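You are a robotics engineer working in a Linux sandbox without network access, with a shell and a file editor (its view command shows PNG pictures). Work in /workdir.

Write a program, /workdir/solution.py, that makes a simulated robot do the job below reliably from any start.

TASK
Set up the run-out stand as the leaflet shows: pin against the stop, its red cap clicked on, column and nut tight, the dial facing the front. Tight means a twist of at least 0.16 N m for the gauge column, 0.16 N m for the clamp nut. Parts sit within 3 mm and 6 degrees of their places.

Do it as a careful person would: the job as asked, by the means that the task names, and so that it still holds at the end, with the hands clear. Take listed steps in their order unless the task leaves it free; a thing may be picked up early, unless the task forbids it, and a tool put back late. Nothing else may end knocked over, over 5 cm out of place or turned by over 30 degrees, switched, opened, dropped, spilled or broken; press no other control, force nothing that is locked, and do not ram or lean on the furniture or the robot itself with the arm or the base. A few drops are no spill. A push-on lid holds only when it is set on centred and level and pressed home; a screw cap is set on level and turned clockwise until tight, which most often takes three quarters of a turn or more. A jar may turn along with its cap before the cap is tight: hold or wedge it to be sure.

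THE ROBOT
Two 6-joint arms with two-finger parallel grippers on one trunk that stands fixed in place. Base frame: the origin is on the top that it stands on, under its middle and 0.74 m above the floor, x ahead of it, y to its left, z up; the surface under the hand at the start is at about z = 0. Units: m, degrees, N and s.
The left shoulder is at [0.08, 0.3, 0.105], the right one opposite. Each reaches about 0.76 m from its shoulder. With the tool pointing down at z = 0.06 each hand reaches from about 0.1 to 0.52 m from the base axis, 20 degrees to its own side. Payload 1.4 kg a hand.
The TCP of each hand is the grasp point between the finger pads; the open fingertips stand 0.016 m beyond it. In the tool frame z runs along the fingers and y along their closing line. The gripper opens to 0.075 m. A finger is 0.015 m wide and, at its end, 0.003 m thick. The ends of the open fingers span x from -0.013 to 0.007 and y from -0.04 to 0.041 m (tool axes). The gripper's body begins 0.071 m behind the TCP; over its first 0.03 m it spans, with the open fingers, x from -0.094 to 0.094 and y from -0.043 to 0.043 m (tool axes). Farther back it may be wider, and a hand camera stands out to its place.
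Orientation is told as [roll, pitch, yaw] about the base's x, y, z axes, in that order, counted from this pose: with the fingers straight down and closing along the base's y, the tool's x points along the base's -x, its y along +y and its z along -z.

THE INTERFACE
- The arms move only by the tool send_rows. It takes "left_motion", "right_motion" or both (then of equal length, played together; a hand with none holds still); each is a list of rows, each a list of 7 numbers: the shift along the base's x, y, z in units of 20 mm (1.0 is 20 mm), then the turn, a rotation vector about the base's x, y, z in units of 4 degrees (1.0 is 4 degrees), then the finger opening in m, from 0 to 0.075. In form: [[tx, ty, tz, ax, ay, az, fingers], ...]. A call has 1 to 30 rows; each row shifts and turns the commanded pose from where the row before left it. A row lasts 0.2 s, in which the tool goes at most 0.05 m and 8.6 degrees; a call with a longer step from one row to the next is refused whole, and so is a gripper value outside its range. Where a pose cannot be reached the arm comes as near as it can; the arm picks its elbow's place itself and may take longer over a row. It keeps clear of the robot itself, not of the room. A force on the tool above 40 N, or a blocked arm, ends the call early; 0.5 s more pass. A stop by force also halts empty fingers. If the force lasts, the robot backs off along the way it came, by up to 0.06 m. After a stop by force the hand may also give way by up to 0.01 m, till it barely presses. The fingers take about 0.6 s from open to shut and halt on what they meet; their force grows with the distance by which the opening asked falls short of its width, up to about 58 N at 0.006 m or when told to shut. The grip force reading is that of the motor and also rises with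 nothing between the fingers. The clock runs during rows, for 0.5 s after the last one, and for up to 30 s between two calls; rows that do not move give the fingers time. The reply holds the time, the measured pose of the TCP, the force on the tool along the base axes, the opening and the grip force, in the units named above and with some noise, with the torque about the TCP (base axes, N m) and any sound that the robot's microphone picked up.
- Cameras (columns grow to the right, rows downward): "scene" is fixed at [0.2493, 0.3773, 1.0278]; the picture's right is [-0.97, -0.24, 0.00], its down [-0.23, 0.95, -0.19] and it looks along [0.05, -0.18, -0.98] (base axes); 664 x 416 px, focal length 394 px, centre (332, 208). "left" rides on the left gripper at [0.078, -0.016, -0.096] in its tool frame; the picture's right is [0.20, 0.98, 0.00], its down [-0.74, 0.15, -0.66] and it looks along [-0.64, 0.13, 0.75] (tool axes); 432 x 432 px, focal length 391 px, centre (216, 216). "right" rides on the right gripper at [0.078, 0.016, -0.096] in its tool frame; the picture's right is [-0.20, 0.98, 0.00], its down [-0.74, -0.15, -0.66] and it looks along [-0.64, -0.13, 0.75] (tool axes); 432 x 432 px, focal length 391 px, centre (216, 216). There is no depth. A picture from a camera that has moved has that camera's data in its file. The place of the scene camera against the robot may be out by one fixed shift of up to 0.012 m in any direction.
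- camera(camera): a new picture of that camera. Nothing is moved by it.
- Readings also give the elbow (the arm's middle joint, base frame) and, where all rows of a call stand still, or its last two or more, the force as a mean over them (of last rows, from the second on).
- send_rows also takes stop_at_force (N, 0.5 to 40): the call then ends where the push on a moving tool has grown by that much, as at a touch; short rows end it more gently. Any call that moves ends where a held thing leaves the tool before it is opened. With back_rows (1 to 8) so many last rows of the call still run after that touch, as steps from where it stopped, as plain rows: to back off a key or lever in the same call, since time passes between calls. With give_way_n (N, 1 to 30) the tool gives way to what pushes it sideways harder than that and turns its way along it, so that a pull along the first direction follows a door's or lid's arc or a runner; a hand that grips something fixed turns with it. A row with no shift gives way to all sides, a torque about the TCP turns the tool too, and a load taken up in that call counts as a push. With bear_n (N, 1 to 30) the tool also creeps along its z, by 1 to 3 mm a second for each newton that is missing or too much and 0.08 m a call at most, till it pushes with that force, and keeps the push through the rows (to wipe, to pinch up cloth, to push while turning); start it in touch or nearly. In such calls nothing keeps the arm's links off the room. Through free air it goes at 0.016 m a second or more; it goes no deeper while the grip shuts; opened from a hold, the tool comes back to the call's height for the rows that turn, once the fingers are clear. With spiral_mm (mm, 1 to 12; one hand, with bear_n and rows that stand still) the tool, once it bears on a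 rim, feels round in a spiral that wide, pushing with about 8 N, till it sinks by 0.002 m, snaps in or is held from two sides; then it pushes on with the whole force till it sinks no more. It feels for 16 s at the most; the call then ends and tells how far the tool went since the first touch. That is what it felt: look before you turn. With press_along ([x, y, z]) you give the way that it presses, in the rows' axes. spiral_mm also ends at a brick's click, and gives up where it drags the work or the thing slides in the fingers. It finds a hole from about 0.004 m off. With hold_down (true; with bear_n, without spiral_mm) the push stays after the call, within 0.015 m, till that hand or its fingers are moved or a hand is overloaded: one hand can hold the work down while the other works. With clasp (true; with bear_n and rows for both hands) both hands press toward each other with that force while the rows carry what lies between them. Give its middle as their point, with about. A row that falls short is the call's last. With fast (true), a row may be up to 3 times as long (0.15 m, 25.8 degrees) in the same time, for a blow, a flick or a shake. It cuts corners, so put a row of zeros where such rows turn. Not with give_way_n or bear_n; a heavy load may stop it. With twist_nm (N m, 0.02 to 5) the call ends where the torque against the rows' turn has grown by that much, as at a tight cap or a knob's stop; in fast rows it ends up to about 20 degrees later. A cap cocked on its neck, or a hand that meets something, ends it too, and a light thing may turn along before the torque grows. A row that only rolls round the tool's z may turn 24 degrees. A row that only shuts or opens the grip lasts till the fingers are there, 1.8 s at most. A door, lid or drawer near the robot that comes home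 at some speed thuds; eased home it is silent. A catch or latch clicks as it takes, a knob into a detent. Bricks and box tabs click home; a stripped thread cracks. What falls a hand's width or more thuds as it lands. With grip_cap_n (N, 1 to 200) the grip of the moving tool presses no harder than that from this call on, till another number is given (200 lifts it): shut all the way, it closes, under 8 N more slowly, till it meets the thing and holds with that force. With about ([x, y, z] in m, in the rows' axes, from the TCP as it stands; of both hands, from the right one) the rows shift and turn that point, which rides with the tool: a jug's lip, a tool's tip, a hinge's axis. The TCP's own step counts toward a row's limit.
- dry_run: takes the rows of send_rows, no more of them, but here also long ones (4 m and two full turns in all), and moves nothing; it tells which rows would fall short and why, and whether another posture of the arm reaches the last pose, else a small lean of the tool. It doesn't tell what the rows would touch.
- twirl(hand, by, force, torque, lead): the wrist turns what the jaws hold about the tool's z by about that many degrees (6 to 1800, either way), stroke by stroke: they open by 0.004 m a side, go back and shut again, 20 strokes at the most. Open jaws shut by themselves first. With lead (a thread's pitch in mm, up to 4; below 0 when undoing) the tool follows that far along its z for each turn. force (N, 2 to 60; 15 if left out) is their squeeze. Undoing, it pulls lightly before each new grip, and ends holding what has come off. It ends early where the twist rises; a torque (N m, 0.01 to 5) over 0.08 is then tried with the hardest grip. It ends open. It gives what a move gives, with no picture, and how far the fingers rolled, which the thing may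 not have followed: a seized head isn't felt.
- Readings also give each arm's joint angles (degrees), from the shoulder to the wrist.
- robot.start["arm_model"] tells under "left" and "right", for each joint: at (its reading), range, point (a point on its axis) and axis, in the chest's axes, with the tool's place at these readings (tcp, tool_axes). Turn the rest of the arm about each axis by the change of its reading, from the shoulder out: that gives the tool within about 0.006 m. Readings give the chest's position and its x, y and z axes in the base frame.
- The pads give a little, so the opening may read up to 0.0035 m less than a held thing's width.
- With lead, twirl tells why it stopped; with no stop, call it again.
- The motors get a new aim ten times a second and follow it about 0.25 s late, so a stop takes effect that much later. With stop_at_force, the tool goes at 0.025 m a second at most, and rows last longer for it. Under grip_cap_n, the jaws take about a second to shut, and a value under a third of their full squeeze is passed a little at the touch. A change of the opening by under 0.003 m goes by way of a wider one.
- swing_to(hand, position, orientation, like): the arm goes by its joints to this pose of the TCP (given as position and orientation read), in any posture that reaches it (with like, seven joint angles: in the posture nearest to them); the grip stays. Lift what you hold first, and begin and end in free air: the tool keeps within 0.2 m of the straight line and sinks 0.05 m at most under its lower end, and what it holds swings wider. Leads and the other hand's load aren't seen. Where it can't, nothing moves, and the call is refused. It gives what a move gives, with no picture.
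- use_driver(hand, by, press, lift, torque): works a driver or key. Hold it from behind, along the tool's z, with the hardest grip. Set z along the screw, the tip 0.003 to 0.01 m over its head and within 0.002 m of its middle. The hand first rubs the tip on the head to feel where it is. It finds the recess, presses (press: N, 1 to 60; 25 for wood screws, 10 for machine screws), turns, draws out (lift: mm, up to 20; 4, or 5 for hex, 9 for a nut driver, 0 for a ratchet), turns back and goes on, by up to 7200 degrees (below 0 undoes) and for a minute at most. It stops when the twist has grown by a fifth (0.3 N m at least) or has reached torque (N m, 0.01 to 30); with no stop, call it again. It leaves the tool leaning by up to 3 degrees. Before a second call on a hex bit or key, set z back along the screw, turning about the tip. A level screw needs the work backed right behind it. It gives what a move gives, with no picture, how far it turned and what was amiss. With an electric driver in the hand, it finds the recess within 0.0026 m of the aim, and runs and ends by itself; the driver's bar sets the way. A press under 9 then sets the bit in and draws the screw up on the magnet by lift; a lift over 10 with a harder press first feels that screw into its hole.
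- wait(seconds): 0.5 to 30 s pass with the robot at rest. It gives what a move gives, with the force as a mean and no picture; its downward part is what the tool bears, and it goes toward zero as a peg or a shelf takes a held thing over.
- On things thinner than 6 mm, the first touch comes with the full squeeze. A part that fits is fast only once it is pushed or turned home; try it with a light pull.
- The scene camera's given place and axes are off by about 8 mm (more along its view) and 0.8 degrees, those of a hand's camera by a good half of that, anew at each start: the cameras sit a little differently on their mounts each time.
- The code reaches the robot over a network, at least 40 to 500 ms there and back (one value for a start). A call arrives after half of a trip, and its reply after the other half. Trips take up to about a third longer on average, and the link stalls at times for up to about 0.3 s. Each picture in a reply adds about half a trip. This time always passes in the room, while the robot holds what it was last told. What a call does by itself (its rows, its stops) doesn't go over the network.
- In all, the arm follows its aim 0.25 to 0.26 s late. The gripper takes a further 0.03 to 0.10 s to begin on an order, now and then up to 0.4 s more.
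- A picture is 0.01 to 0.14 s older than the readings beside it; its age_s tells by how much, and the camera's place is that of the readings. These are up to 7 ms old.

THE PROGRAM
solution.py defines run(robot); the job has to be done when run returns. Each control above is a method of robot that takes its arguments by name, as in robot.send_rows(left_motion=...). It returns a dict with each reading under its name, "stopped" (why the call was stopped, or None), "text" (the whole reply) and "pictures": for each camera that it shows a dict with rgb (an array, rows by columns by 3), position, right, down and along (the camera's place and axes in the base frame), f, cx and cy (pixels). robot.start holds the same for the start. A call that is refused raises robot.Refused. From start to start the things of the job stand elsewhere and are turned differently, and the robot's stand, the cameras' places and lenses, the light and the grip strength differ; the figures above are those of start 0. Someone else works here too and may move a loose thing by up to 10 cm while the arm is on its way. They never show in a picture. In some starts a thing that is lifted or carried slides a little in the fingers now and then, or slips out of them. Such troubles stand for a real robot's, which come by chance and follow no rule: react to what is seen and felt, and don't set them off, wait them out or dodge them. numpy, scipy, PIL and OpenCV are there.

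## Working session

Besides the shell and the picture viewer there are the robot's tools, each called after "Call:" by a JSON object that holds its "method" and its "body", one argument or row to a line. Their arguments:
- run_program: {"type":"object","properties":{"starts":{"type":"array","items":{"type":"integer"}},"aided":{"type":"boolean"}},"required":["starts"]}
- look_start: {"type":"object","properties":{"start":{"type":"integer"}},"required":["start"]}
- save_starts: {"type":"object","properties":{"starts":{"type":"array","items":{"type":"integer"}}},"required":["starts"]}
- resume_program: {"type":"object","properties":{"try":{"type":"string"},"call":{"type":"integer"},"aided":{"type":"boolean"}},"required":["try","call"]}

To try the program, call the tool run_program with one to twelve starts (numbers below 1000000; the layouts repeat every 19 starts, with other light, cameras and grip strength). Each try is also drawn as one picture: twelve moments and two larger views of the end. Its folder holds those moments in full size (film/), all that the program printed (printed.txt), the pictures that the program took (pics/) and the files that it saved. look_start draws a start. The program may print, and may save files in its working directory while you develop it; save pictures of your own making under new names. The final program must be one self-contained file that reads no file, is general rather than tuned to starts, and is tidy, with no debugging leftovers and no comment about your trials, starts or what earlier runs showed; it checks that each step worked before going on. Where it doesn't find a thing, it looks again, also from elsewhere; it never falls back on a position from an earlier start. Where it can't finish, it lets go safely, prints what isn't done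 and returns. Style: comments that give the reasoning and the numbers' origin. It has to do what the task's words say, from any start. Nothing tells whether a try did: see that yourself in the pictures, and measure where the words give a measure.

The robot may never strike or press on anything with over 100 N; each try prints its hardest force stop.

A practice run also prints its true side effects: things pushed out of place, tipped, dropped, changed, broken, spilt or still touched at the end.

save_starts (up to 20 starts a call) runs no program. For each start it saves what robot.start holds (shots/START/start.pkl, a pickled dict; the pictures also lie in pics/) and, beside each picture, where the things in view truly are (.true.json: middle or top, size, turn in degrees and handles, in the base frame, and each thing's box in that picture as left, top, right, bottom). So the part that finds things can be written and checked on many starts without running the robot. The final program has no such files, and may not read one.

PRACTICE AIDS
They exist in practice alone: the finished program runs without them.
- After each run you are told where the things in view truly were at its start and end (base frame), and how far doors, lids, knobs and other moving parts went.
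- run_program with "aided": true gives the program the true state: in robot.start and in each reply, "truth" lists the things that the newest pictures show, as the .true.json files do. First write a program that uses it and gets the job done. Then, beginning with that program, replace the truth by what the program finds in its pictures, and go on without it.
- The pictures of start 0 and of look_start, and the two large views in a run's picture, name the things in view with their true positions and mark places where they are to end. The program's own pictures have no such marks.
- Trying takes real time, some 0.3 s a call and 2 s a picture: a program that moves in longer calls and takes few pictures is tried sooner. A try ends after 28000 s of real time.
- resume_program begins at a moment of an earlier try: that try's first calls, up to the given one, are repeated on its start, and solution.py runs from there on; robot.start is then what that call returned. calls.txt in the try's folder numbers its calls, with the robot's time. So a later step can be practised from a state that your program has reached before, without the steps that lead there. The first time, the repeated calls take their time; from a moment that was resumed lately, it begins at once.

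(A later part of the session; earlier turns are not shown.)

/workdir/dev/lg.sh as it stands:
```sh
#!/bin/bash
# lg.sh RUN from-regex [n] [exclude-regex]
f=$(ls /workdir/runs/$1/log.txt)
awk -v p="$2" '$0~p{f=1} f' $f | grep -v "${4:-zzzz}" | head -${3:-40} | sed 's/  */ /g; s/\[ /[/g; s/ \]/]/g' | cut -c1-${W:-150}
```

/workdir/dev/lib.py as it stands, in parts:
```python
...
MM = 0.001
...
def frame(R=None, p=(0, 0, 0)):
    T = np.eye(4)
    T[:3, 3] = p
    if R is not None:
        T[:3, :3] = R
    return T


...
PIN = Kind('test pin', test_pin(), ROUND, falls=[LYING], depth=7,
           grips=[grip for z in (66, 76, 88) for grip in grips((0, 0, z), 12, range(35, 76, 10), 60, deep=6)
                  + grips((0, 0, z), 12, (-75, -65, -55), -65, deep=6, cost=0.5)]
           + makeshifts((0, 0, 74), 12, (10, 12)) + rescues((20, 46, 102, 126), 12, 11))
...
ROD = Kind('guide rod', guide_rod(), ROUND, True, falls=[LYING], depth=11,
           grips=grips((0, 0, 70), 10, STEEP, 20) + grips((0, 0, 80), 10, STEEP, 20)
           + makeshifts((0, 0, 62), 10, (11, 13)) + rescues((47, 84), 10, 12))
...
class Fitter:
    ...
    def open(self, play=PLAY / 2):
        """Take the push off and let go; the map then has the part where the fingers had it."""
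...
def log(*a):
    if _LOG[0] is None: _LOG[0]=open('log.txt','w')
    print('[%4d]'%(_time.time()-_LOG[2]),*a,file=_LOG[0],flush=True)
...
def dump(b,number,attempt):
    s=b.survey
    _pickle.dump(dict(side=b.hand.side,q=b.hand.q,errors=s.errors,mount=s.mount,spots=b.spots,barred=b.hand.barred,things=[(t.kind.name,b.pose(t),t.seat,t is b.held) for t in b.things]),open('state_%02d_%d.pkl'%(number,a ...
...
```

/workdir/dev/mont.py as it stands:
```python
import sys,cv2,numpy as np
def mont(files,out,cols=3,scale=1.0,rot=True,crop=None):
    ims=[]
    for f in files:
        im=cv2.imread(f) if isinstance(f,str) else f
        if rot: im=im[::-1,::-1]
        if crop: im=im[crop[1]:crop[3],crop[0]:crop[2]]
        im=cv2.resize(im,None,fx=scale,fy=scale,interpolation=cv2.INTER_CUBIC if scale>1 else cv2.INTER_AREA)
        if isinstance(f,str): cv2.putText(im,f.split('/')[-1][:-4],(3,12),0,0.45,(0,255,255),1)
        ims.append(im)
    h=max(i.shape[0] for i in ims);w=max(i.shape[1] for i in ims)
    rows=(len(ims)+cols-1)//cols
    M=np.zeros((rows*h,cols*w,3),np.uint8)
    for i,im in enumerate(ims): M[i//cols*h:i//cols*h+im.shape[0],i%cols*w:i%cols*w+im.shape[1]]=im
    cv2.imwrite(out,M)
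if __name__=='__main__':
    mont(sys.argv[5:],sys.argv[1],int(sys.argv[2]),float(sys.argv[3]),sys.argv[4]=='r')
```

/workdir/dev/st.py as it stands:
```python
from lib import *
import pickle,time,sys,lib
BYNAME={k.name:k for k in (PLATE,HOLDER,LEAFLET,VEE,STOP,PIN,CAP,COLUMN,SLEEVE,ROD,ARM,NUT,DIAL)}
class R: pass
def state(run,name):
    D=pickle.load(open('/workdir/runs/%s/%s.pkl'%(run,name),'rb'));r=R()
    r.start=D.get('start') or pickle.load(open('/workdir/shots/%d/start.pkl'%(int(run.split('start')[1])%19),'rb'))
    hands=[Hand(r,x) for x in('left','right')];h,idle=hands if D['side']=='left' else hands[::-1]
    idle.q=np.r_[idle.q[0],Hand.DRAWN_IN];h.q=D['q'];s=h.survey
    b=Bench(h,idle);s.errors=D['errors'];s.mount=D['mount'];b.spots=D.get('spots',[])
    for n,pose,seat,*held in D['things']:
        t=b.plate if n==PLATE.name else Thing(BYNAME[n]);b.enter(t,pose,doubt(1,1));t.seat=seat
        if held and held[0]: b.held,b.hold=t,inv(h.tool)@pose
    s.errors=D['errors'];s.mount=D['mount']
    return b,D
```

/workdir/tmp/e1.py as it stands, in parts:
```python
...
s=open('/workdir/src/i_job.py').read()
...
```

```bash
cd /workdir; W=220 dev/lg.sh 030_start1 'STEP 10' 130 'slide|tempered|plate score'
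```

```text
[1464] STEP 10 dial gauge t=1099
[1467] plate score 0.77 len 660 [-1.06 -0.76 -1.68 -0.15 -0.71 -0.12] 147
[1467] tempered [-1.48 -1.15 -1.35 -0.18 -0.38 0.13]
[1468] seat gauge arm score 0.79 len 177 off 4.6 [-2.45 0.49 1.58 -1.07 -0.2 -3.93] 148
[1472] plate score 0.71 len 850 [0.22 1.9 0.15 0.11 0.35 0.08] 149
[1472] tempered [0.67 1.79 0.41 0.11 0.19 0.04]
[1472] seat gauge arm score 0.78 len 205 off 4.9 [-2.8 0. 0.82 -0.86 -0.33 -4.77] 150
[1472] located gauge arm 2 [-2.35 0.05 1.46 -1.05 -0.31 -4.21] TRUE [-1.8 -0. -0.5]/-4/2 [-50.0, -100.0]
[1472] plan dial gauge direct 1.1
[1476] pick dial gauge [0. -2. 72.5] [180. 40. -90.] [20. 40. 42. 66. 32. 41.]
[1476] sight holder score 0.93 len 45 [0.89 0.51 -0.13 0.06 -0.07 0.06] 151
[1477] sight dial gauge score 0.81 len 186 [0.16 0.3 0.37 0.3 -0.14 -0.18] 152
[1481] gripped 0.0553 52.0 [-0.23 0.39 1.45 0.03 0.21 -0.01]
[1482] drawn 12 [-4.8 -1. -9.] [0.3 -0.26 0.]
[1485] STEP 10 dial gauge the dial gauge jams in the holder t=1124
[1491] plate score 0.76 len 829 [-1.25 -0.76 -1.87 -0.52 -0.72 -0.03] 153
[1491] tempered [-1.73 -1.25 -1.28 -0.37 -0.42 0.23]
[1491] seat vee block score 0.87 len 141 off 0.7 [0.04 -0.29 -1.14 -2.34 0.3 -0.14] 154
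[1492] plate score 0.76 len 829 [-1.25 -0.76 -1.87 -0.52 -0.72 -0.03] 155
[1492] tempered [-1.73 -1.25 -1.28 -0.37 -0.42 0.23]
[1492] seat vee block score 0.80 len 152 off 0.5 [-0.08 -0.09 -0.36 -0.75 -0.34 -0.57] 156
[1492] plate score 0.76 len 829 [-1.25 -0.76 -1.87 -0.52 -0.72 -0.03] 157
[1492] tempered [-1.73 -1.25 -1.28 -0.37 -0.42 0.23]
[1493] seat end stop score 0.81 len 59 off 1.4 [1.27 0.38 -0.09 0.45 -1.01 1.2] 158
[1493] plate score 0.76 len 829 [-1.25 -0.76 -1.87 -0.52 -0.72 -0.03] 159
[1493] tempered [-1.73 -1.25 -1.28 -0.37 -0.42 0.23]
[1493] seat test pin score 0.78 len 100 off 2.9 [0.12 0.21 -1.73 -2.11 2.22 0.01] 160
[1500] plate score 0.72 len 869 [0.24 2.83 0.71 0.22 0.42 0.18] 161
[1500] tempered [0.79 2.69 0.96 0.22 0.21 0.11]
[1500] seat test pin score 0.87 len 49 off 1.0 [1.55 0.51 0.4 0.37 -1.46 0.] 162
[1500] doubtful [4]
[1504] plate score 0.77 len 515 [-1.16 -0.34 -0.24 0.15 -0.28 0.28] 163
[1504] tempered [-1.22 -0.46 -0.16 0.06 -0.15 0.25]
[1504] seat red cap score 0.82 len 73 off 0.4 [0.01 -0.07 0.25 0.78 -0.36 0.] 164
[1508] plate score 0.76 len 774 [-0.01 1.52 0.46 0.29 0.38 0.27] 165
[1508] tempered [0.4 1.32 0.58 0.25 0.19 0.19]
[1508] seat red cap score 0.87 len 94 off 0.4 [0.03 0.04 0.44 0.36 0.02 0.] 166
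[1508] located red cap 2 [0.15 0.12 0.3 0.58 -0.2 0.02] TRUE [0.6 -0.6 -0.1]/-90/90 [-50.0, -100.0]
[1512] plate score 0.78 len 662 [-0.86 -0.15 -1.17 -0.03 -0.72 -0.17] 167
[1512] tempered [-1.28 -0.56 -0.85 -0.08 -0.37 0.09]
[1512] seat gauge arm score 0.79 len 176 off 0.4 [-0.17 0.09 0.24 -0.29 -0.01 0.21] 168
[1516] plate score 0.72 len 800 [0.03 2.13 0.26 0.19 0.37 0.16] 169
[1516] tempered [0.54 2. 0.57 0.17 0.19 0.12]
[1516] seat gauge arm score 0.78 len 203 off 0.4 [-0.22 -0. -0.39 -0.64 -0.04 0.35] 170
[1516] located gauge arm 2 [-0.08 0.03 -0.02 -0.28 -0. 0.08] TRUE [-1.8 -0. -0.5]/-4/2 [-50.0, -100.0]
[1516] plan dial gauge direct 1.6
[1521] pick dial gauge [0. -2. 72.5] [180. 50. -90.] [23. 33. 58. 52. 39. 40.]
[1522] sight holder score 0.58 len 46 [-0.79 1.94 -3.6 0.28 0.48 0.23] 171
[1522] sight dial gauge score 0.62 len 171 [1.88 -1.29 -2.28 -1.42 -0.92 2.76] 172
[1528] gripped 0.0551 53.5 [-1.06 1.83 1.98 0.25 0.24 0.]
[1529] drawn 12 [0.4 0.2 -2.1] [-0.01 -0.05 -0.04]
[1531] drawn 54 [-0.7 -0.3 -1.9] [0.03 -0.05 -0.03]
[1532] hold score 0.45 len 170 [-0.42 0.74 -1.28 -0.86 -0.71 -0.24] tilt 3.9 z 111.6 [(1, 113)] 173
[1541] hold score 0.54 len 165 [-0.5 0.64 -1.05 -1.57 -0.29 -0.72] tilt 1.5 z 172.2 [(3, 174)] 174
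[1542] plate score 0.73 len 124 [1.24 -1.07 -1.56 -0.19 -0.22 -0.1] 175
[1542] tempered [1.26 -1.19 -1.47 -0.2 -0.21 -0.02]
[1542] miss [1.89 -0.93 -8.83 -0.45 -0.68 -1.03]
[1546] hold score 0.51 len 165 [-0.46 0.64 -0.99 -1.33 -0.02 -0.49] tilt 0.6 z 163.6 [(4, 165)] 176
[1547] plate score 0.71 len 121 [-0.35 -0.59 -1.11 -0.01 -0.26 0.04] 177
[1547] tempered [-0.54 -0.85 -0.99 -0.12 -0.11 0.12]
[1547] miss [1.08 -0.15 0.21 -0.3 0.05 0.4]
[1549] slide level 42.1 short 42.2 [-0.7 -0.2 0.] [-0. -0.2 0.2] [0.5 0.3 -0.7]
[1550] slide level 40.1 short 39.7 [-1.2 0.3 0.] [-0.1 -0.1 -0.1] [0. 0. -0.3]
[1551] slide level 38.1 short 37.9 [-0.8 -0.3 0.] [0.1 0. -0.3] [0.9 1.1 -0.2]
[1552] slide level 36.1 short 35.2 [-0.7 -0.4 0.] [0.1 -0.3 -0.1] [0.2 0.7 -0.9]
[1552] slide level 34.1 short 33.4 [-1.6 -0.1 0.] [0.1 -0.3 0.] [0.4 0.2 -0.1]
[1553] slide level 29.1 short 28.8 [-0.9 -0. 0.] [-0.1 -0.2 0.1] [0.7 1.1 0.1]
[1554] slide level 24.1 short 25.0 [-0.9 -0.2 0.] [-0.1 -0.2 0.2] [0.6 0.6 0.6]
[1555] slide level 19.1 short 19.4 [-1.1 -0. 0.] [0.2 -0. -0.1] [2.1 0.5 -0.9]
[1557] slide level 14.1 short 15.1 [0.4 -1. -0.] [0.3 0.3 0.2] [1. 0.5 0.1]
[1560] slide level 9.1 short 9.9 [1.1 -1.1 -0.] [0.3 0.3 0.2] [0.4 0.1 -0.3]
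[1563] slide level 4.1 short 5.1 [1.4 -0.4 -0.] [0.3 0.4 -0.] [0.4 0.8 1.3]
[1565] slide level 2.1 short 3.6 [1.5 0.1 -0.] [0.2 0.5 -0.1] [1.1 -1.2 1.5]
[1567] slide level 0.1 short 2.5 [1.4 -0.7 -0.] [0.3 0.7 0.1] [0.1 1.7 3.7]
[1569] slide push 5 short 2.3 [1.2 -0.2 -0.] [-0. 0.4 0.1] [2.2 -1.8 -3.3]
[1571] slide push 10 short 1.1 [0.9 1.4 -0.] [-0.1 0.1 -0.3] [1.9 -2.6 0.6]
[1571] insert dial gauge 0 short 1.1 False
[1575] plate score 0.68 len 112 [1.77 -1.29 -2.18 0. -0.57 -0.24] 178
[1575] tempered [1.8 -1.42 -2.15 -0.16 -0.42 -0.]
[1575] seat gauge arm score 0.68 len 63 off 4.3 [2.35 0.22 -0.38 -0.93 0.18 3.46] 179
[1575] centre 0.00 off -0.9 True [0.01 -1.06 1.16 -0.21 -0.57 -0.31] [3.3 0. -2.] TRUE [-0.4 -0.1 -0.5]/-1/2
[1579] plate score 0.73 len 100 [1.71 -1.35 -2.19 -0.02 -0.48 -0.26] 180
[1579] tempered [1.7 -1.42 -2.12 -0.16 -0.41 -0.]
[1579] seat gauge arm score 0.69 len 62 off 2.1 [0.36 0.08 -1.03 1.26 -0.04 0.12] 181
[1579] centre 0.40 off -0.5 True [-0.17 -1.27 1.11 -0.3 -0.48 -0.21] [2.7 -0.5 -1.8] TRUE [-0.4 -0.1 -0.5]/0/2
[1590] plate score 0.75 len 683 [-2.38 -1.64 -2.25 -0.59 -0.74 0.16] 182
[1590] tempered [-2.79 -1.98 -1.55 -0.41 -0.34 0.37]
[1590] seat dial gauge score 0.81 len 191 off 2.4 [-0.38 0.15 -0.08 2.53 0.44 -4.26] 183
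[1594] plate score 0.71 len 744 [-0.08 1.01 -1. -0.6 0.1 0.27] 184
[1594] tempered [0.61 0.93 -0.27 -0.32 0.06 0.14]
[1594] seat dial gauge score 0.80 len 157 off 3.9 [-2.46 0.89 -0.77 2.3 1.98 -3.69] 185
[1594] located dial gauge 2 [-0.6 0.5 -0.37 2.32 0.78 -3.88] TRUE [0.3 -1. 0.3]/-5/3 [-50.0, -100.0]
[1598] plate score 0.77 len 733 [0.26 -0.83 -2.32 -0.45 -1.06 -0.23] 186
[1598] tempered [-0.36 -1.36 -1.6 -0.34 -0.58 0.09]
[1598] seat vee block score 0.87 len 136 off 0.8 [-0.1 -0.35 -1.39 -2.61 0.43 -0.3] 187
[1599] plate score 0.77 len 733 [0.26 -0.83 -2.32 -0.45 -1.06 -0.23] 188
[1599] tempered [-0.36 -1.36 -1.6 -0.34 -0.58 0.09]
[1599] seat vee block score 0.80 len 154 off 0.6 [-0.15 -0.02 -0.4 -0.59 -0.41 -0.56] 189
[1599] plate score 0.77 len 733 [0.26 -0.83 -2.32 -0.45 -1.06 -0.23] 190
[1599] tempered [-0.36 -1.36 -1.6 -0.34 -0.58 0.09]
[1600] seat end stop score 0.75 len 47 off 0.9 [0.59 0.26 0.13 0.79 -0.16 2.19] 191
[1600] plate score 0.77 len 733 [0.26 -0.83 -2.32 -0.45 -1.06 -0.23] 192
[1600] tempered [-0.36 -1.36 -1.6 -0.34 -0.58 0.09]
[1600] seat test pin score 0.81 len 94 off 1.1 [0.08 -0.03 -0.96 -0.82 0.73 0.] 193
[1601] plate score 0.77 len 733 [0.26 -0.83 -2.32 -0.45 -1.06 -0.23] 194
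[1601] tempered [-0.36 -1.36 -1.6 -0.34 -0.58 0.09]
[1601] seat dial gauge score 0.82 len 194 off 2.3 [-0.76 0.18 -0.05 2.8 0.58 -4.02] 195
[1607] plate score 0.73 len 860 [0.01 2.57 0.66 0.11 0.51 0.17] 196
[1607] tempered [0.59 2.47 0.9 0.15 0.26 0.11]
[1607] seat dial gauge score 0.78 len 158 off 4.1 [-3.23 0.36 -0.57 2.03 2.46 -3.83] 197
[1607] doubtful [4, 10]
[1613] plate score 0.76 len 439 [-1.49 2.82 2.24 0.74 -0. 0.18] 198
[1613] tempered [-1.44 2.69 2.09 0.55 -0.03 0.16]
[1613] seat red cap score 0.81 len 83 off 1.6 [0.03 -0.16 0.85 1.87 -2.57 -0.] 199
[1617] plate score 0.76 len 787 [-0.24 1.13 0.18 0.36 0.22 0.57] 200
[1617] tempered [0.18 0.89 0.36 0.29 0.08 0.45]
[1617] seat red cap score 0.87 len 93 off 0.3 [0.01 0.06 0.42 0.2 -0.07 0.] 201
[1617] located red cap 2 [0.03 -0.05 0.76 1.23 -1.59 -0.15] TRUE [0.6 -0.6 -0.1]/-90/90 [-50.0, -100.0]
[1621] plate score 0.76 len 718 [-1.44 -1.06 -1.93 -0.5 -0.79 0.23] 202
[1621] tempered [-1.83 -1.44 -1.22 -0.33 -0.41 0.39]
[1621] seat dial gauge score 0.82 len 190 off 2.5 [-0.41 0.17 -0.28 2.49 0.48 -4.41] 203
[1625] plate score 0.71 len 735 [-0.36 1.06 -0.88 -0.59 0.06 0.43] 204
[1625] tempered [0.33 0.98 -0.12 -0.29 0.04 0.26]
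[1625] seat dial gauge score 0.82 len 156 off 3.9 [-2.74 0.77 -0.92 2.13 2.12 -3.71] 205
[1625] located dial gauge 2 [-0.74 0.36 -0.45 2.19 0.88 -3.93] TRUE [0.3 -1. 0.3]/-5/3 [-50.0, -100.0]
[1629] END [] t=1278 vee 0.5, vee 0.4, stop 0.8, pin 0.4, cap 0.9, column 1.1, sleeve 1.3, rod 0.4, arm 0.7/0/2, nut 0.3, dial 1.1/-5/3
```

```bash
cd /workdir; grep -H 'located dial' runs/02[4-9]_*/log.txt runs/030_*/log.txt | sed 's/runs.//; s/.log.txt:.*located dial gauge//' | cut -c1-120 | awk '{k=$1; a[k]=a[k] "\n" $0} END{for(k in a) print a[k]}' | grep -v '^$' | sort | awk 'NR%1==0' | cut -c1-110 | tail -75
```

```text
024_start1 2 [-0.63 -0.11 -1.12 -0.44  0.87  0.01] TRUE [0.4 0.4 0.3]/-1/2
024_start13 2 [-1.19 -0.78 -0.76 -0.8   0.7   0.79] TRUE [-0.9  0.9  0.2]/1/1
024_start14 2 [ 0.43 -0.16 -0.9   0.41  0.03  0.07] TRUE [-0.1 -0.1  0.3]/1/1
024_start14 2 [ 0.57 -0.25 -1.    0.13  1.92 -0.19] TRUE [2.1 0.2 0.3]/0/2
024_start14 2 [ 1.8   0.02 -1.02  1.07  0.36 -0.5 ] TRUE [ 1.3 -0.4  0.3]/0/2
024_start15 2 [ 0.14 -0.5  -0.29  0.5  -0.28 -0.23] TRUE [ 0.4 -0.3  0.3]/0/1
024_start15 2 [-2.05 -0.56 -0.19  0.52 -0.05 -0.32] TRUE [-2.5 -0.4  0.3]/0/1
024_start16 2 [-0.61 -0.31 -0.16  0.51 -0.06  1.54] TRUE [-1.3 -0.9  0.2]/2/1
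024_start4 2 [-1.12 -0.4  -0.49  0.57  0.21 -0.16] TRUE [-2.1 -0.9  0.2]/-1/1
024_start4 2 [-1.71 -0.13 -0.66  0.41 -0.53  0.51] TRUE [-3.5 -0.8  0.2]/0/1
024_start4 2 [-2.51 -0.09 -0.54  1.04  0.2   0.42] TRUE [-3.5 -0.8  0.2]/0/2
024_start4 2 [-2.65 -0.51 -0.51 -0.05  0.25  0.89] TRUE [-3.5 -0.8  0.2]/0/1
024_start5 2 [ 3.24 -0.72 -0.06 -0.47 -0.05 -1.04] TRUE [ 3.7 -0.9  0.3]/-1/1
024_start5 2 [ 4.17 -0.36  0.13  1.05 -1.79 -0.52] TRUE [ 2.4 -1.2  0.3]/-1/3
024_start5 2 [-0.41  0.45 -0.18  1.82  0.42 -1.26] TRUE [ 1.  -1.5  0.3]/-2/3
025_start0 2 [-1.44 -1.14 -0.29 -0.83  0.29 -0.05] TRUE [-1.5 -0.4  0.2]/0/1 [4.0, -180.0]
025_start0 2 [-2.64 -0.78 -0.09  0.59  0.73 -0.53] TRUE [-2.5 -0.8  0.2]/0/2 [4.0, -180.0]
025_start10 2 [ 0.51  0.04 -0.18  1.58 -1.48  1.27] TRUE [-0.9 -1.8  0.3]/1/2 [33.0, -104.0]
025_start10 2 [-0.19 -0.8  -0.16 -0.61 -0.54  0.7 ] TRUE [-0.1  0.1  0.3]/1/0 [33.0, -104.0]
025_start11 2 [ 0.8   0.02 -0.67  0.82  0.18  0.4 ] TRUE [ 1.  -1.1  0.3]/0/2 [-33.0, -88.0]
025_start12 2 [ 0.06 -1.01 -0.45 -0.83 -0.8   0.12] TRUE [-0.1 -0.4  0.2]/0/1 [-171.0, -151.0]
025_start12 2 [ 0.44 -0.19 -0.07  2.05  0.04 -1.22] TRUE [ 1.1 -1.9  0.2]/-1/3 [-171.0, -151.0]
025_start17 2 [-1.23 -0.39 -0.5   0.56  0.52 -0.09] TRUE [-1.7 -0.9  0.3]/-1/1 [-49.0, 12.0]
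025_start17 2 [-1.85 -0.6  -0.64  0.12  0.55 -0.11] TRUE [-1.7 -0.9  0.3]/-1/1 [-49.0, 12.0]
025_start18 2 [ 0.86 -0.28 -0.18  0.05 -0.55  0.13] TRUE [ 0.2 -0.3  0.3]/0/1 [-35.0, -149.0]
025_start2 2 [-0.25 -0.14 -0.25  1.31  0.21 -0.37] TRUE [ 0.3 -1.8  0.2]/0/2 [-137.0, 1.0]
025_start2 2 [-0.75  1.17 -1.32  5.16 -0.03  1.28] TRUE [-1.2 -3.4 -0.8]/2/7 [-137.0, 1.0]
025_start2 2 [-1.04  1.18 -1.34  4.96  0.86 -0.63] TRUE [-0.2 -3.1 -0.8]/0/6 [-137.0, 1.0]
025_start3 2 [ 2.07 -1.41 -0.33 -1.12 -0.79  0.16] TRUE [1.3 0.4 0.2]/-1/0 [-47.0, -144.0]
025_start6 2 [-1.46 -0.7  -0.26 -0.26  0.25  1.49] TRUE [-1.4 -0.2  0.3]/2/0 [-40.0, 170.0]
025_start9 2 [-0.46 -0.55 -0.87 -0.83 -0.19  0.45] TRUE [-0.9  0.9  0.2]/0/0 [-69.0, -157.0]
025_start9 2 [-0.81  0.58 -1.27  1.35  0.15  0.21] TRUE [-1.1 -0.5  0.2]/-1/2 [-69.0, -157.0]
029_start1 2 [ 0.14 -0.01 -1.03  0.07 -0.43  0.45] TRUE [-0.4 -0.3  0.3]/0/1 [-49.0, -99.0]
029_start1 2 [ 0.26  0.04 -1.29 -0.36 -2.2   0.34] TRUE [-1.   0.5  0.3]/0/1 [-49.0, -99.0]
029_start1 2 [-0.08 -0.06 -1.25 -0.39 -1.81  0.29] TRUE [-1.8 -0.2  0.3]/0/1 [-49.0, -99.0]
029_start1 2 [-1.06 -0.43 -1.12 -1.06  0.26  0.34] TRUE [-0.4 -0.3  0.3]/0/1 [-49.0, -99.0]
029_start10 2 [ 0.13 -0.52 -0.12 -0.45 -0.55  0.81] TRUE [-0.5 -0.8  0.3]/1/0 [24.0, -85.0]
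029_start10 2 [-1.19  0.08 -0.09  1.85 -1.11  1.11] TRUE [-1.8 -1.4  0.3]/1/3 [24.0, -85.0]
029_start11 2 [ 0.69 -0.44 -0.93 -0.94 -0.33 -0.29] TRUE [ 0.6 -0.1  0.3]/-1/0 [-7.0, -92.0]
029_start12 2 [-1.59 -0.31 -0.77 -0.41  0.72 -0.87] TRUE [-0.1 -0.4  0.2]/-1/1 [-172.0, -153.0]
029_start14 2 [ 0.37  0.08 -0.65  1.9  -0.44 -0.05] TRUE [ 0.5 -1.   0.3]/0/3 [34.0, -67.0]
029_start14 2 [ 0.37 -0.4  -0.7  -0.3   0.49 -0.71] TRUE [0.7 0.4 0.3]/0/1 [34.0, -67.0]
029_start14 2 [ 0.52  0.01 -0.65  1.68 -1.04 -0.05] TRUE [-0.9 -0.7  0.3]/0/3 [34.0, -67.0]
029_start17 2 [ 0.61 -0.35 -0.42  0.81 -0.66  0.17] TRUE [-0.3 -1.   0.3]/0/2 [-46.0, 180.0]
029_start2 2 [ 0.86 -0.79  0.2   1.1  -0.38 -1.24] TRUE [ 0.3 -1.8  0.2]/-1/2 [-136.0, 167.0]
029_start2 2 [-0.63  0.59 -0.55  1.65  1.06 -1.28] TRUE [ 0.3 -1.8  0.2]/-1/2 [-136.0, 167.0]
029_start7 2 [-2.78  1.   -0.23  3.64 -0.36  0.63] TRUE [-3.4 -1.9 -0.8]/1/4 [-76.0, 160.0]
029_start7 2 [-4.22 -0.59 -0.24 -0.5   0.87  0.75] TRUE [-3.7 -0.5  0.2]/1/1 [-76.0, 160.0]
029_start8 2 [-0.37  0.08 -0.59 -0.28 -0.47 -0.17] TRUE [-0.2  0.5  0.3]/-1/1 [10.0, -161.0]
029_start9 2 [-1.11 -0.38 -0.58 -0.37  0.06  0.71] TRUE [-1.7  0.3  0.2]/0/0 [-85.0, -145.0]
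030_start1 2 [-0.6   0.5  -0.37  2.32  0.78 -3.88] TRUE [ 0.3 -1.   0.3]/-5/3 [-50.0, -100.0]
030_start1 2 [-0.74  0.36 -0.45  2.19  0.88 -3.93] TRUE [ 0.3 -1.   0.3]/-5/3 [-50.0, -100.0]
030_start11 2 [-0.39 -0.09 -0.51  1.14  0.28 -0.41] TRUE [ 0.  -1.4  0.3]/-1/2 [-4.0, -90.0]
030_start15 2 [ 2.13 -0.68 -0.21  0.15 -1.23 -0.74] TRUE [1.  0.5 0.3]/-1/1 [26.0, -96.0]
030_start17 2 [-0.52 -0.91 -0.34 -0.66  0.16 -0.03] TRUE [-1.  -0.3  0.3]/-1/0 [-57.0, -179.0]
030_start17 2 [-0.69 -0.3  -0.01  1.67  0.73 -0.62] TRUE [-1.1 -1.7  0.3]/-1/2 [-57.0, -179.0]
030_start18 2 [-0.86  0.17  0.03  1.02  1.52  0.35] TRUE [-0.2 -1.2  0.3]/0/1 [-35.0, -166.0]
030_start5 2 [-0.92 -0.32  0.03  0.71  0.02 -0.54] TRUE [-0.7 -0.4  0.3]/-1/1 [-154.0, 102.0]
030_start7 2 [ 0.02 -0.59  0.04  1.14 -0.05  0.18] TRUE [ 0.2 -1.8  0.2]/0/2 [-77.0, 152.0]
030_start8 2 [-2.06 -0.05 -1.03 -0.92  1.39  2.65] TRUE [-0.2  0.5  0.3]/2/1 [10.0, -163.0]
```

```bash
cd /workdir; python dev/mont.py tmp/m.jpg 3 1.3 0 runs/030_start5/d15[68]_hold.jpg runs/030_start5/d159_hold.jpg; grep -h 'insert guide rod' runs/02[2-9]_*/log.txt runs/030_*/log.txt | awk '{print $(NF-3), $(NF-1)}' | sort -n | awk '$2>2' | tr '\n' ';'; grep -h 'insert guide rod 0' runs/02[2-9]_*/log.txt runs/030_*/log.txt | wc -l; cat src/d_view.py
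```

```text
0 10.2;0 10.3;0 11.6;0 13.9;0 14.6;0 3.6;0 6.1;0 8.1;0 8.5;0 9.1;0 9.2;1 7.0;1 9.8;2 13.2;2 7.0;3 3.0;3 5.0;46

# ---------------------------------------------------------------- pictures

# pose: in the camera's frame; score: the share of the visible edge that was found;
# length: the weight of that visible edge; H, b: the normal equations of a further nudge.
Match = namedtuple('Match', 'pose score length H b')


def sample(image, pixels):
    return cv2.remap(image, pixels.astype(np.float32), None, cv2.INTER_LINEAR)


def doubled(normals):
    """Directions by their doubled angles, so that light-to-dark and dark-to-light agree."""
    return np.c_[normals[:, 0] ** 2 - normals[:, 1] ** 2, 2 * normals[:, 0] * normals[:, 1]]


def agreement(field, pixels, normals, weights):
    """How well a field of edge directions fits an outline, for each row of places of its points."""
    return sample(field, pixels).reshape(len(pixels), -1) @ (doubled(normals) * weights[:, None]).ravel() / weights.sum()


class View:
    """One picture; that of a hand camera comes with the joint readings and the opening."""
    RAIL_ROW = 380      # below this row the gripper's own rail fills a hand camera's picture
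    FAINT = 0.04        # an edge of this contrast per pixel counts half

    def __init__(self, picture, q=None, gap=None):
        self.picture, self.q, self.gap, self.rgb = picture, q, gap, picture['rgb']
        self.f, self.centre = float(picture['f']), np.array([picture['cx'], picture['cy']], np.float32) - 0.5
        self.size = np.array([self.rgb.shape[1], self.rgb.shape[0] if q is None else self.RAIL_ROW])
        self.tone = cv2.GaussianBlur(self.rgb.astype(np.float32), (0, 0), 0.7)
        self.hand, self.blind, self.claimed = Shape(), np.zeros(self.rgb.shape[:2], np.uint8), None
        # The field holds each pixel's edge direction, as a doubled angle.
        gx, gy = (self._contrast(cv2.Sobel(self.tone, -1, *d) / 8) for d in ((1, 0), (0, 1)))
        xx, yy, xy = (gx * gx).sum(2), (gy * gy).sum(2), (gx * gy).sum(2)
        faint = (self.FAINT * (self.tone.mean(2) + 25)) ** 2
        self.field = (np.dstack([xx - yy, 2 * xy]) / (xx + yy + faint)[..., None]).astype(np.float32)
        self.field[self.size[1]:], self.blind[self.size[1]:] = 0, 1

    @staticmethod
    def _contrast(change):
        """Brightness and colour changes side by side; colour counts double, as shadows have none."""
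        grey = change.mean(-1, keepdims=True)
        return np.concatenate([grey, (change - grey) * (2 / 3 ** 0.5)], -1)

    def pixels(self, points):
        return self.f * points[..., :2] / points[..., 2:] + self.centre

    def shows(self, point, radius=0.0):
        """Whether any of a ball lies within the picture's frame."""
        return point[2] > 0.02 and (abs(self.pixels(point) - self.size / 2) < self.size / 2 + self.f * radius / point[2]).all()

    def rays(self, pixels):
        return np.concatenate([(pixels - self.centre) / self.f, np.ones(pixels.shape[:-1] + (1,))], -1)

    def cover(self, shape, pose):
        """A mask of the pixels that a shape's solids fill."""
        mask = np.zeros(self.rgb.shape[:2], np.uint8)
        for corners in shape.corners:
            points = apply(pose, corners)
            near, far = points[points[:, 2] < 0.02], points[points[:, 2] >= 0.02]
            if len(far):        # what reaches behind the camera is cut off just before it
                share = (0.02 - near[:, None, 2:]) / (far[:, 2:] - near[:, None, 2:])
                points = np.r_[far, (near[:, None] + share * (far - near[:, None])).reshape(-1, 3)]
                cv2.fillConvexPoly(mask, cv2.convexHull(self.pixels(points).round().astype(np.int32)), 1)
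        return mask

    def set_hand(self, mount):
        """From now on the fingers hide things, and their own outline is no evidence."""
        self.hand = Shape().join(fingers(self.gap), inv(mount))
        mask = self.cover(self.hand, np.eye(4))
        self.field[cv2.morphologyEx(mask, cv2.MORPH_GRADIENT, np.ones((7, 7))) > 0] = 0
        self.blind |= mask

    def without(self, traces):
        """A copy in which edges at the given points, with the given normals, are spoken for."""
        view = copy.copy(self)
        view.claimed = np.zeros_like(self.field)
        for points, normals in traces:
            reach = normals[:, ::-1] * [1, -1] * (0.002 * self.f / points[:, 2:])
            for a, b, direction in zip(self.pixels(points) - reach, self.pixels(points) + reach, doubled(normals)):
                cv2.line(view.claimed, a.round().astype(int), b.round().astype(int), direction.tolist(), 5)
        view.field = self.field * ((view.claimed * self.field).sum(2) <= 0.7 * np.linalg.norm(self.field, axis=2))[..., None]
        return view

    def colours(self):
        """Each pixel's colour, by ratios that hold in any light; the 8 keeps the grain of dark pixels out."""
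        r, g, b = self.tone.transpose(2, 0, 1) + 8
        return np.select([r > 1.7 * g, (b > 1.25 * g) & (b > 1.6 * r), (np.minimum(r, g) > 1.5 * b) & (r > 0.85 * g),
                          g - np.maximum(r, (r + b) / 2) > 0.04 * (r + g + b)], [RED, BLUE, BRASS, MAT], GREY)

    @staticmethod
    def silhouette(shape, pose):
        """The edges of a shape that face the camera: points on them, their normals in the picture, their weights."""
        points, tangents, weights = shape.outline(inv(pose)[:3, 3])
        seen, along = apply(pose, points), tangents @ pose[:3, :3].T
        along = along[:, :2] - seen[:, :2] / seen[:, 2:] * along[:, 2:]
        length = np.linalg.norm(along, axis=1)
        ok = (seen[:, 2] > 0.02) & (length > 0.2)
        return points[ok], along[ok, ::-1] * [1, -1] / length[ok, None], weights[ok] * np.minimum(1, length[ok])

    def trace(self, shape, pose, others=None):
        """The part of a silhouette that is in the picture and not hidden."""
        whole = self.silhouette(shape, pose)
        seen = apply(pose, whole[0])
        uv = self.pixels(seen)
        ok = (uv > 3).all(1) & (uv < self.size - 4).all(1)
        for screen, margin in (self.hand, 1.2 * MM), (others, 0.3 * MM):
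            if screen is not None and len(screen.solids):
                ok[ok] = ~screen.hides(seen[ok], np.zeros(3), margin)
        return tuple(a[ok] for a in whole)

    def _motion(self, pose, points):
        """The pixels of a shape's points, and how they move with a nudge (n x 2 x 6)."""
        seen = apply(pose, points)
        g = np.concatenate([np.tile(np.eye(2), (len(seen), 1, 1)), -seen[:, :2, None] / seen[:, 2:, None]], 2)
        g = g * (self.f / seen[:, 2:, None]) @ pose[:3, :3]
        return self.pixels(seen), np.concatenate([g, np.cross(points[:, None], g)], 2)

    def _edges_near(self, uv, normals, reach):
        """The three strongest edges across each point: their offsets in pixels and their strength."""
        steps = np.arange(-reach - 1, reach + 1.1, 0.5)
        tone = 0
        for aside in (-1.5, 0, 1.5):
            where = (uv + aside * normals[:, ::-1] * [1, -1])[:, None] + steps[:, None] * normals[:, None]
            tone = tone + cv2.remap(self.tone, where.astype(np.float32), None, cv2.INTER_LINEAR,
                                    borderMode=cv2.BORDER_REPLICATE) / 3
        slope = np.linalg.norm(self._contrast(tone[:, 2:] - tone[:, :-2]), axis=2)
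        a, b, c = slope[:, :-2], slope[:, 1:-1], slope[:, 2:]
        peak = np.where((b >= a) & (b > c), b / (tone[:, 2:-2].mean(2) + 25), 0)
        where = steps[2:-2] + 0.25 * (a - c) / np.minimum(a - 2 * b + c, -1e-6)
        best = np.argsort(-peak, 1)[:, :3]
        peak, where = np.take_along_axis(peak, best, 1), np.take_along_axis(where, best, 1)
        return np.where(peak > 0, where, 99.0), peak ** 2 / (peak ** 2 + self.FAINT ** 2)

    def pull(self, pose, trace, reach):
        """How the edges within reach (pixels) pull on a traced shape."""
        points, normals, weights = trace
        uv, motion = self._motion(pose, points)
        where, strength = self._edges_near(uv, normals, np.ceil(reach))
        if self.claimed is not None:        # another thing's edge may hide this one, but doesn't speak for it
            taken = (sample(self.claimed, uv[None])[0] * doubled(normals)).sum(1) > 0.7
            strength, weights = strength * ~taken[:, None], weights * np.where(taken, 0.4, 1)
        like = strength * np.exp(-0.5 * (where / (0.45 * reach)) ** 2)
        share = like / (like.sum(1, keepdims=True) + 0.1)       # the 0.1 stands for "none of these"
        J = np.einsum('ni,nij->nj', normals, motion)
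        found = (strength * np.exp(-0.5 * (where / 1.2) ** 2)).max(1)
        H, b = (J.T * (share.sum(1) * weights)) @ J, J.T @ ((share * where).sum(1) * weights)
        # Glints and blur make a body look up to 0.3 mm larger or smaller, which must not pass for its distance.
        away = np.r_[apply(pose, points).mean(0) @ pose[:3, :3], 0, 0, 0]
        size = np.sqrt(((J @ away) ** 2).mean()) * np.linalg.norm(away) / self.f
        away *= 0.3 * MM / max(size, 0.002)
        lean = H @ away / (1 + away @ H @ away)
        return Match(pose, found @ weights / weights.sum(), weights.sum(), H - np.outer(lean, H @ away), b - lean * (away @ b))

    def apart(self, shape, A, B):
        """How far the edges of a shape at one pose look from those at another, in metres across the line of sight."""
        points, normals, _ = self.silhouette(shape, B)
        a, b = apply(A, points), apply(B, points)
        return np.percentile(abs(((self.pixels(a) - self.pixels(b)) * normals).sum(1)) * b[:, 2] / self.f, 90)

    def _starts(self, pose, trace, covariance, count):
        """The best places for a trace on a grid over the three widest directions of doubt, and the widest in pixels."""
        points, normals, weights = (a[::1 + len(a) // 200] for a in trace)
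        uv, motion = self._motion(pose, points)
        root = np.linalg.cholesky(covariance)
        across = np.einsum('ni,nij->nj', normals, motion) @ root
        power, directions = np.linalg.eigh(across.T @ across / len(uv))
        sigmas = np.sqrt(np.maximum(power[-3:], 1e-9))      # pixels that one standard deviation moves the edge
        halves = np.minimum((2.7 * sigmas / 1.2).round(), [6, 15, 22]).astype(int)
        grid = np.stack(np.meshgrid(*(np.arange(-n, n + 1) * 2.7 / max(n, 1) for n in halves)), -1).reshape(-1, 3)
        grid = grid[(grid ** 2).sum(1) < 3 ** 2]
        steps = grid @ (root @ directions[:, -3:]).T
        field = cv2.GaussianBlur(self.field, (0, 0), max(1.0, 1.5 * sigmas[2] / 22))
        scores = agreement(field, uv + np.tensordot(steps, motion, (1, 2)), normals, weights) - 0.004 * (grid ** 2).sum(1)
        starts = []
        while len(starts) < count and scores.max() > -1:
            best = scores.argmax()
            starts.append(nudge(pose, steps[best]))
            scores[np.linalg.norm((grid - grid[best]) * sigmas, axis=1) < 3] = -2
        return starts, sigmas[2]

    def match(self, shape, expected, covariance, others=None, tries=3):
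        """Fit a shape that is expected at a pose; None if too little of it is in view."""
        trace = self.trace(shape, expected, others)
        if len(trace[0]) < 12:
            return None
        weight, best, best_value = np.linalg.inv(covariance), None, -np.inf
        starts, sigma = self._starts(expected, trace, covariance, tries)
        stages = (20, 16, 12), (10, 8, 6), (5, 4, 3), (3, 2, 2, 2)      # how far the edges pull, in pixels
        # A wide grid is too coarse for a large shape, so its best start is also tried with the longer pulls.
        for pose, first in [(pose, 2) for pose in starts] + [(starts[0], 0)] * int(sigma > 8 and np.ptp(trace[0], axis=0).max() > 0.12):
            for reaches in stages[first:]:
                trace = self.trace(shape, pose, others)
                if len(trace[0]) < 12:
                    break
                for reach in reaches:
                    fit = self.pull(pose, trace, reach)
                    pose = nudge(pose, np.linalg.solve(fit.H + weight, fit.b + weight @ offset(pose, expected)))
            else:
                fit, away = self.pull(pose, trace, 2), offset(expected, pose)
                value = fit.score - 0.003 * away @ weight @ away
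                if value > best_value:
                    best, best_value = fit, value
        return best
```

View /workdir/tmp/m.jpg

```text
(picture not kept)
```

```bash
cd /workdir; cat dev/t50.py dev/t51.py; grep -n 'def snap' -A16 dev/debug.py; ls runs/030_start5/pics | head -5; ls runs/030_start5/pics | wc -l; ls runs | sed 's/_.*//' | uniq -c | tail -12
```

```text
from st import *
import glob,re,json
from PIL import Image
lib.log=lambda *a:0
out=[]
for run in sorted(glob.glob('/workdir/runs/029_*')+glob.glob('/workdir/runs/030_*')+glob.glob('/workdir/runs/025_*')):
    L=open(run+'/log.txt').read();name=run.split('/')[-1]
    calls=[l.split() for l in open(run+'/calls.txt') if 'camera' in l]
    for kind,n in ((ROD,7),(PIN,3)):
        a=re.search(r'STEP %d .* t=(\d+)'%n,L);e=re.search(r'STEP %d .* t=(\d+)'%(n+1),L)
        if not a or not e: continue
        seg=L[a.start():e.start()];m=re.findall(r'pick %s \[(.*?)\] \[(.*?)\]'%kind.name,seg)
        if len(m)!=1: continue
        g=frame(Rotation.from_euler('xyz',np.array(m[0][1].split(),float),degrees=True).as_matrix(),np.array(m[0][0].split(),float)*MM)
        holds=re.findall(r'hold score.*',seg);pre=len(re.findall(r'sight %s'%kind.name,seg[:seg.index('gripped')]))
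        b,D=state(name,'state_%02d_0'%n);side=b.hand.side
        pics=[f for c in calls if int(a.group(1))<=float(c[1])<=int(e.group(1)) for f in ['%s/pics/%03d_%s.png'%(run,int(c[0])+1,side)] if glob.glob(f)]
        k=0
        for f in pics:
            p=json.load(open(f[:-3]+'json'));p['rgb']=np.array(Image.open(f))[...,:3]
            q=b.hand.arm.solve(camera_pose(p)@inv(b.hand.nominal));v=View(p,q,0.0089 if kind is ROD else 0.011);v.set_hand(b.survey.mount)
            hold=inv(g);spread=carried(hold)@doubt([2,0.4,2],[0.7,3,0.7])@carried(hold).T
            mt=v.match(kind.shape,inv(b.survey.mount)@hold,spread)
            if mt and mt.score>0.6: out.append((name,kind.name,f,q,b.survey.mount,hold,mt.pose,mt.score))
    print(name,len(out),end='; ',flush=True)
pickle.dump(out,open('holds.pkl','wb'))
from st import *
import json
from PIL import Image
ends=Shape(1).ring((0,0,0.5),5).ring((0,0,93.5),5).fill(ROD.shape,np.eye(4))
runs=np.arange(-26,27,1.0)
for name,kn,f,q,mount,hold,pose,score in pickle.load(open('holds.pkl','rb')):
    if kn!=ROD.name: continue
    p=json.load(open(f[:-3]+'json'));p['rgb']=np.array(Image.open(f))[...,:3];v=View(p,q,0.0089);v.set_hand(mount)
    base=pose@at(0,0,-offset(inv(mount)@hold,pose)[2]/MM);E=[]
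    for r in runs:
        T=base@at(0,0,r);tr=v.trace(ends,T)
        m=v.pull(T,tr,2) if len(tr[0])>3 else None
        E.append((m.score-0.45)*m.length if m else 0)
    E=np.array(E);i=E.argmax();near=abs(runs)<=4;j=np.where(near,E,-99).argmax();k=np.where(abs(runs-runs[i])>5,E,-99).argmax()
    print(name[1:],f[-12:-9],'z%d'%round(inv(hold)[2,3]/MM),'best %d %.0f'%(runs[i],E[i]),'near %d %.0f'%(runs[j],E[j]),'other %d %.0f'%(runs[k],E[k]))
17:def snap(tag,view,items):
18-    _LOG[1]+=1
19-    cv2.imwrite('d%03d_%s.jpg'%(_LOG[1],tag.replace(' ','_')),draw(view,items)[::-1,::-1][100:],[1,88])
20-    return _LOG[1]
21-_TAP=[]
22-def tap(h,aim,n,options):
23-    extra={k:v for k,v in h.reply.items() if k not in h.robot.start and 'mean force' not in k and 'joints allow' not in k and k!='stops so far'}
24-    if extra: log('   KEYS',str(extra)[:400])
25-    _TAP.append(dict(side=h.side,t=h.reply['time'],aim=h.arm.solve(aim),q=h.q,n=n,opt=options,stopped=h.reply['stopped'],force=h.force,moment=h.reply[h.side+'_moment'],joints=h.reply[h.side+'_joint angles']))
26-    if len(_TAP)%10==0: _pickle.dump(_TAP,open('tap.pkl','wb'))
27-def dump(b,number,attempt):
28-    s=b.survey
29-    _pickle.dump(dict(side=b.hand.side,q=b.hand.q,errors=s.errors,mount=s.mount,spots=b.spots,barred=b.hand.barred,things=[(t.kind.name,b.pose(t),t.seat,t is b.held) for t in b.things]),open('state_%02d_%d.pkl'%(number,attempt),'wb'))
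30-_TRUE={}
31-_NAMES={'test pin':'stepped test pin','red cap':'turning cap','base plate':'stand base','holder':'gauge holder'}
32-def note_truth(reply):
33-    L=reply.get('truth') or []
000_left.json
000_left.png
000_right.json
000_right.png
000_scene.json
376
      1 019
      4 020
      6 021
      8 022
      1 023
     10 024
     12 025
      1 026
      1 027
      2 028
     12 029
      8 030
```

```bash
cd /workdir/tmp; cat > ../dev/t50.py <<'E'
from st import *
import glob,re,json,os
from PIL import Image
lib.log=lambda *a:0
out=[]
small=lambda im:cv2.resize(im,(54,41),interpolation=cv2.INTER_AREA).astype(float).mean(2)
for run in sorted(glob.glob('/workdir/runs/02[1-9]_*')+glob.glob('/workdir/runs/030_*')):
    name=run.split('/')[-1]
    if not os.path.exists(run+'/log.txt') or not os.path.exists(run+'/state_07_0.pkl'): continue
    try: b,D=state(name,'state_07_0')
    except Exception as e: print(name,e);continue
    side=b.hand.side;files=sorted(glob.glob(run+'/pics/*_%s.png'%side))
    if not files: continue
    S=np.array([small(cv2.imread(f)[::-1,::-1][100:]) for f in files]);kind=None
    for line in open(run+'/log.txt'):
        m=re.search(r'pick ([a-z ]+) \[(.*?)\] \[(.*?)\]',line)
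        if m:
            kind=BYNAME[m[1]];g=frame(Rotation.from_euler('xyz',np.array(m[3].split(),float),degrees=True).as_matrix(),np.array(m[2].split(),float)*MM);k=0
        m=re.search(r'gripped \S+ \S+ \[(.*?)\]',line)
        m=re.search(r'hold score (\S+) len (\d+) \[(.*?)\] (SLID)? tilt (\S+) z (\S+) \[(.*?)\] (\d+)',line)
        if m and kind in (ROD,PIN):
            sn=cv2.imread('%s/d%03d_hold.jpg'%(run,int(m[8])))
            if sn is None: continue
            d=abs(S-small(sn)).mean((1,2));f=files[d.argmin()]
            t=re.findall(r'\((\d+), (\d+)\)',m[7])
            out.append(dict(run=name,kind=kind.name,f=f,grip=g,mount=b.survey.mount,score=float(m[1]),slid=bool(m[4]),z=float(m[6]),tz=float(t[0][1]) if t else np.nan,k=k,off=m[3],d=d.min()));k+=1
pickle.dump(out,open('holds.pkl','wb'))
print(len(out),max(o['d'] for o in out))
for o in out:
    if o['kind']==ROD.name and (abs(o['z']-o['tz'])>4 or o['slid']): print(o['run'],o['f'][-12:-9],o['k'],o['score'],o['slid'],o['z'],o['tz'],o['off'])
E
python ../dev/t50.py 2>&1 | cut -c1-120 | tail -90
```

```text
437 37.47470641373081
022_start2 591 5 0.82 False 63.2 70.0 -0.05  0.07 -0.13  0.15  1.67 -0.09
022_start6 620 5 0.75 False 73.3 59.0  0.91  0.11  0.87  0.12  2.04 -0.04
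022_start6 620 6 0.78 False 72.1 58.0  0.65  0.07  0.69 -0.04  1.31  0.02
022_start6 620 7 0.81 True 70.7 61.0  3.05  0.05  5.76  0.24  2.78 -0.09
022_start6 620 8 0.81 False 73.6 64.0  0.14  0.02  0.2   0.19  1.34 -0.08
022_start6 620 9 0.81 False 73.1 63.0 -0.34  0.06 -0.34  0.14  1.1  -0.06
022_start6 620 10 0.81 False 72.8 63.0 -0.21  0.06 -0.2   0.14  1.05 -0.05
022_start6 620 11 0.82 False 72.6 63.0  0.09  0.    0.25  0.06  1.02 -0.03
022_start6 620 12 0.83 False 66.3 58.0 -0.06  0.   -0.09 -0.28 -0.78  0.12
022_start6 608 13 0.8 False 75.3 69.0  2.06 -0.11  2.06 -0.2   2.25  0.08
022_start6 642 14 0.83 False 75.6 67.0  0.28 -0.08  0.24 -0.05  3.73  0.02
022_start6 648 15 0.8 False 72.1 64.0  1.02 -0.1   1.09 -0.11  3.23  0.04
022_start6 642 16 0.84 False 74.2 65.0  0.13 -0.08  0.17 -0.25  2.38  0.11
022_start6 655 17 0.84 False 65.3 58.0  0.38 -0.06  0.37 -0.48  0.53  0.2 
022_start6 642 18 0.81 False 76.8 68.0  0.77 -0.11  0.8  -0.09  3.57  0.04
022_start6 655 19 0.81 False 72.5 64.0  0.8  -0.1   0.9  -0.12  3.35  0.05
022_start6 642 20 0.81 False 74.0 65.0  0.22 -0.09  0.23 -0.13  3.51  0.05
022_start6 648 21 0.86 True 69.3 64.0  1.86 -0.09  3.32 -0.49  0.71  0.2 
022_start6 642 22 0.83 False 73.4 68.0 -0.06 -0.05 -0.    0.15  1.6  -0.07
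022_start6 620 23 0.83 False 62.2 58.0  0.06 -0.01  0.05 -0.08 -0.28  0.04
022_start6 694 24 0.78 False 84.1 79.0  0.14 -0.05  0.14 -0.08  1.68  0.03
022_start6 719 25 0.77 False 73.2 68.0  0.16 -0.09  0.15 -0.1   2.13  0.03
022_start6 719 27 0.79 False 76.9 72.0  0.33 -0.05  0.27 -0.15  1.67  0.06
022_start6 719 28 0.77 False 73.0 68.0  0.15 -0.07  0.14 -0.24  1.1   0.1 
022_start8 549 1 0.9 True 86.6 86.0 -1.88  0.1  -3.13 -0.02  0.56  0.01
024_start15 56_ 4 0.81 True 67.7 70.0  0.03  0.01 -1.37 -0.12  1.52  0.04
024_start16 856 2 0.9 True 74.0 73.0 -0.49  0.07 -2.31 -0.17 -0.39  0.06
024_start4 537 2 0.9 True 74.1 74.0  0.55  0.05  0.88 -0.15  0.7   0.05
025_start0 728 4 0.85 False 65.9 70.0  0.35  0.31 -0.37  0.27  0.87 -0.16
025_start11 646 1 0.82 True 71.6 70.0 11.71  0.48  9.27 -1.99 -1.86  0.71
025_start3 572 0 0.63 True 107.2 109.0  0.08 -0.07 -0.21  1.11  9.35 -0.41
025_start3 576 1 0.6 True 86.2 83.0 -2.35  0.29 -3.65 -0.78 -6.44  0.43
025_start3 605 2 0.75 True 70.1 70.0  0.67  0.12  3.2  -0.22 -1.47  0.09
029_start14 08_ 5 0.88 True 67.0 70.0  0.67 -0.16 -2.99 -0.13  0.28  0.04
029_start18 483 0 0.82 True 116.7 116.0  1.11  0.87 -6.85  1.96  2.2  -1.18
029_start5 579 6 0.8 True 77.7 78.0 -0.83 -0.03  0.02 -0.13  1.48  0.07
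029_start8 541 0 0.73 True 112.3 111.0 -1.19  0.06 -2.83  0.02  0.07 -0.01
030_start15 37_ 0 0.61 True 108.2 106.0 -1.05  0.13 -1.99 -0.95  8.55  0.34
030_start15 41_ 1 0.71 True 82.1 83.0 -0.55 -0.17 -1.28  0.78 -7.43 -0.42
030_start5 726 4 0.76 False 72.2 58.0 -0.31 -0.11 -0.13 -0.02 -0.63  0.03
030_start5 658 5 0.76 False 77.0 63.0  0.53 -0.08  0.5   0.02 -0.59 -0.  
030_start5 658 6 0.78 False 74.1 59.0 -0.12 -0.01 -0.19  0.2   1.22 -0.11
030_start5 726 7 0.75 False 73.4 58.0 -0.67 -0.02 -0.27  0.14  0.58 -0.08
030_start5 720 8 0.77 False 70.7 58.0  1.09 -0.21  1.04  0.01  0.26  0.01
030_start5 720 9 0.78 False 71.6 58.0  1.24 -0.2   0.94  0.06  0.96 -0.01
030_start5 676 10 0.76 False 69.6 58.0 -0.41  0.02 -0.56  0.15 -0.99 -0.09
030_start5 635 11 0.77 False 75.4 62.0  0.95 -0.15  0.76  0.08  0.46 -0.04
030_start5 707 12 0.77 False 73.2 60.0  1.03 -0.1   1.06  0.08  0.72 -0.04
030_start5 707 13 0.77 False 73.5 59.0  0.41 -0.09  0.44  0.08  1.04 -0.04
030_start5 720 14 0.82 True 62.2 59.0  6.11 -0.17  9.66 -0.17 -2.84  0.11
030_start5 758 21 0.78 False 74.2 70.0 -0.04 -0.04 -0.14 -0.24 -0.36  0.12
030_start5 835 31 0.84 True 67.5 68.0  0.9  -0.24  1.21 -0.44 13.6   0.23
```

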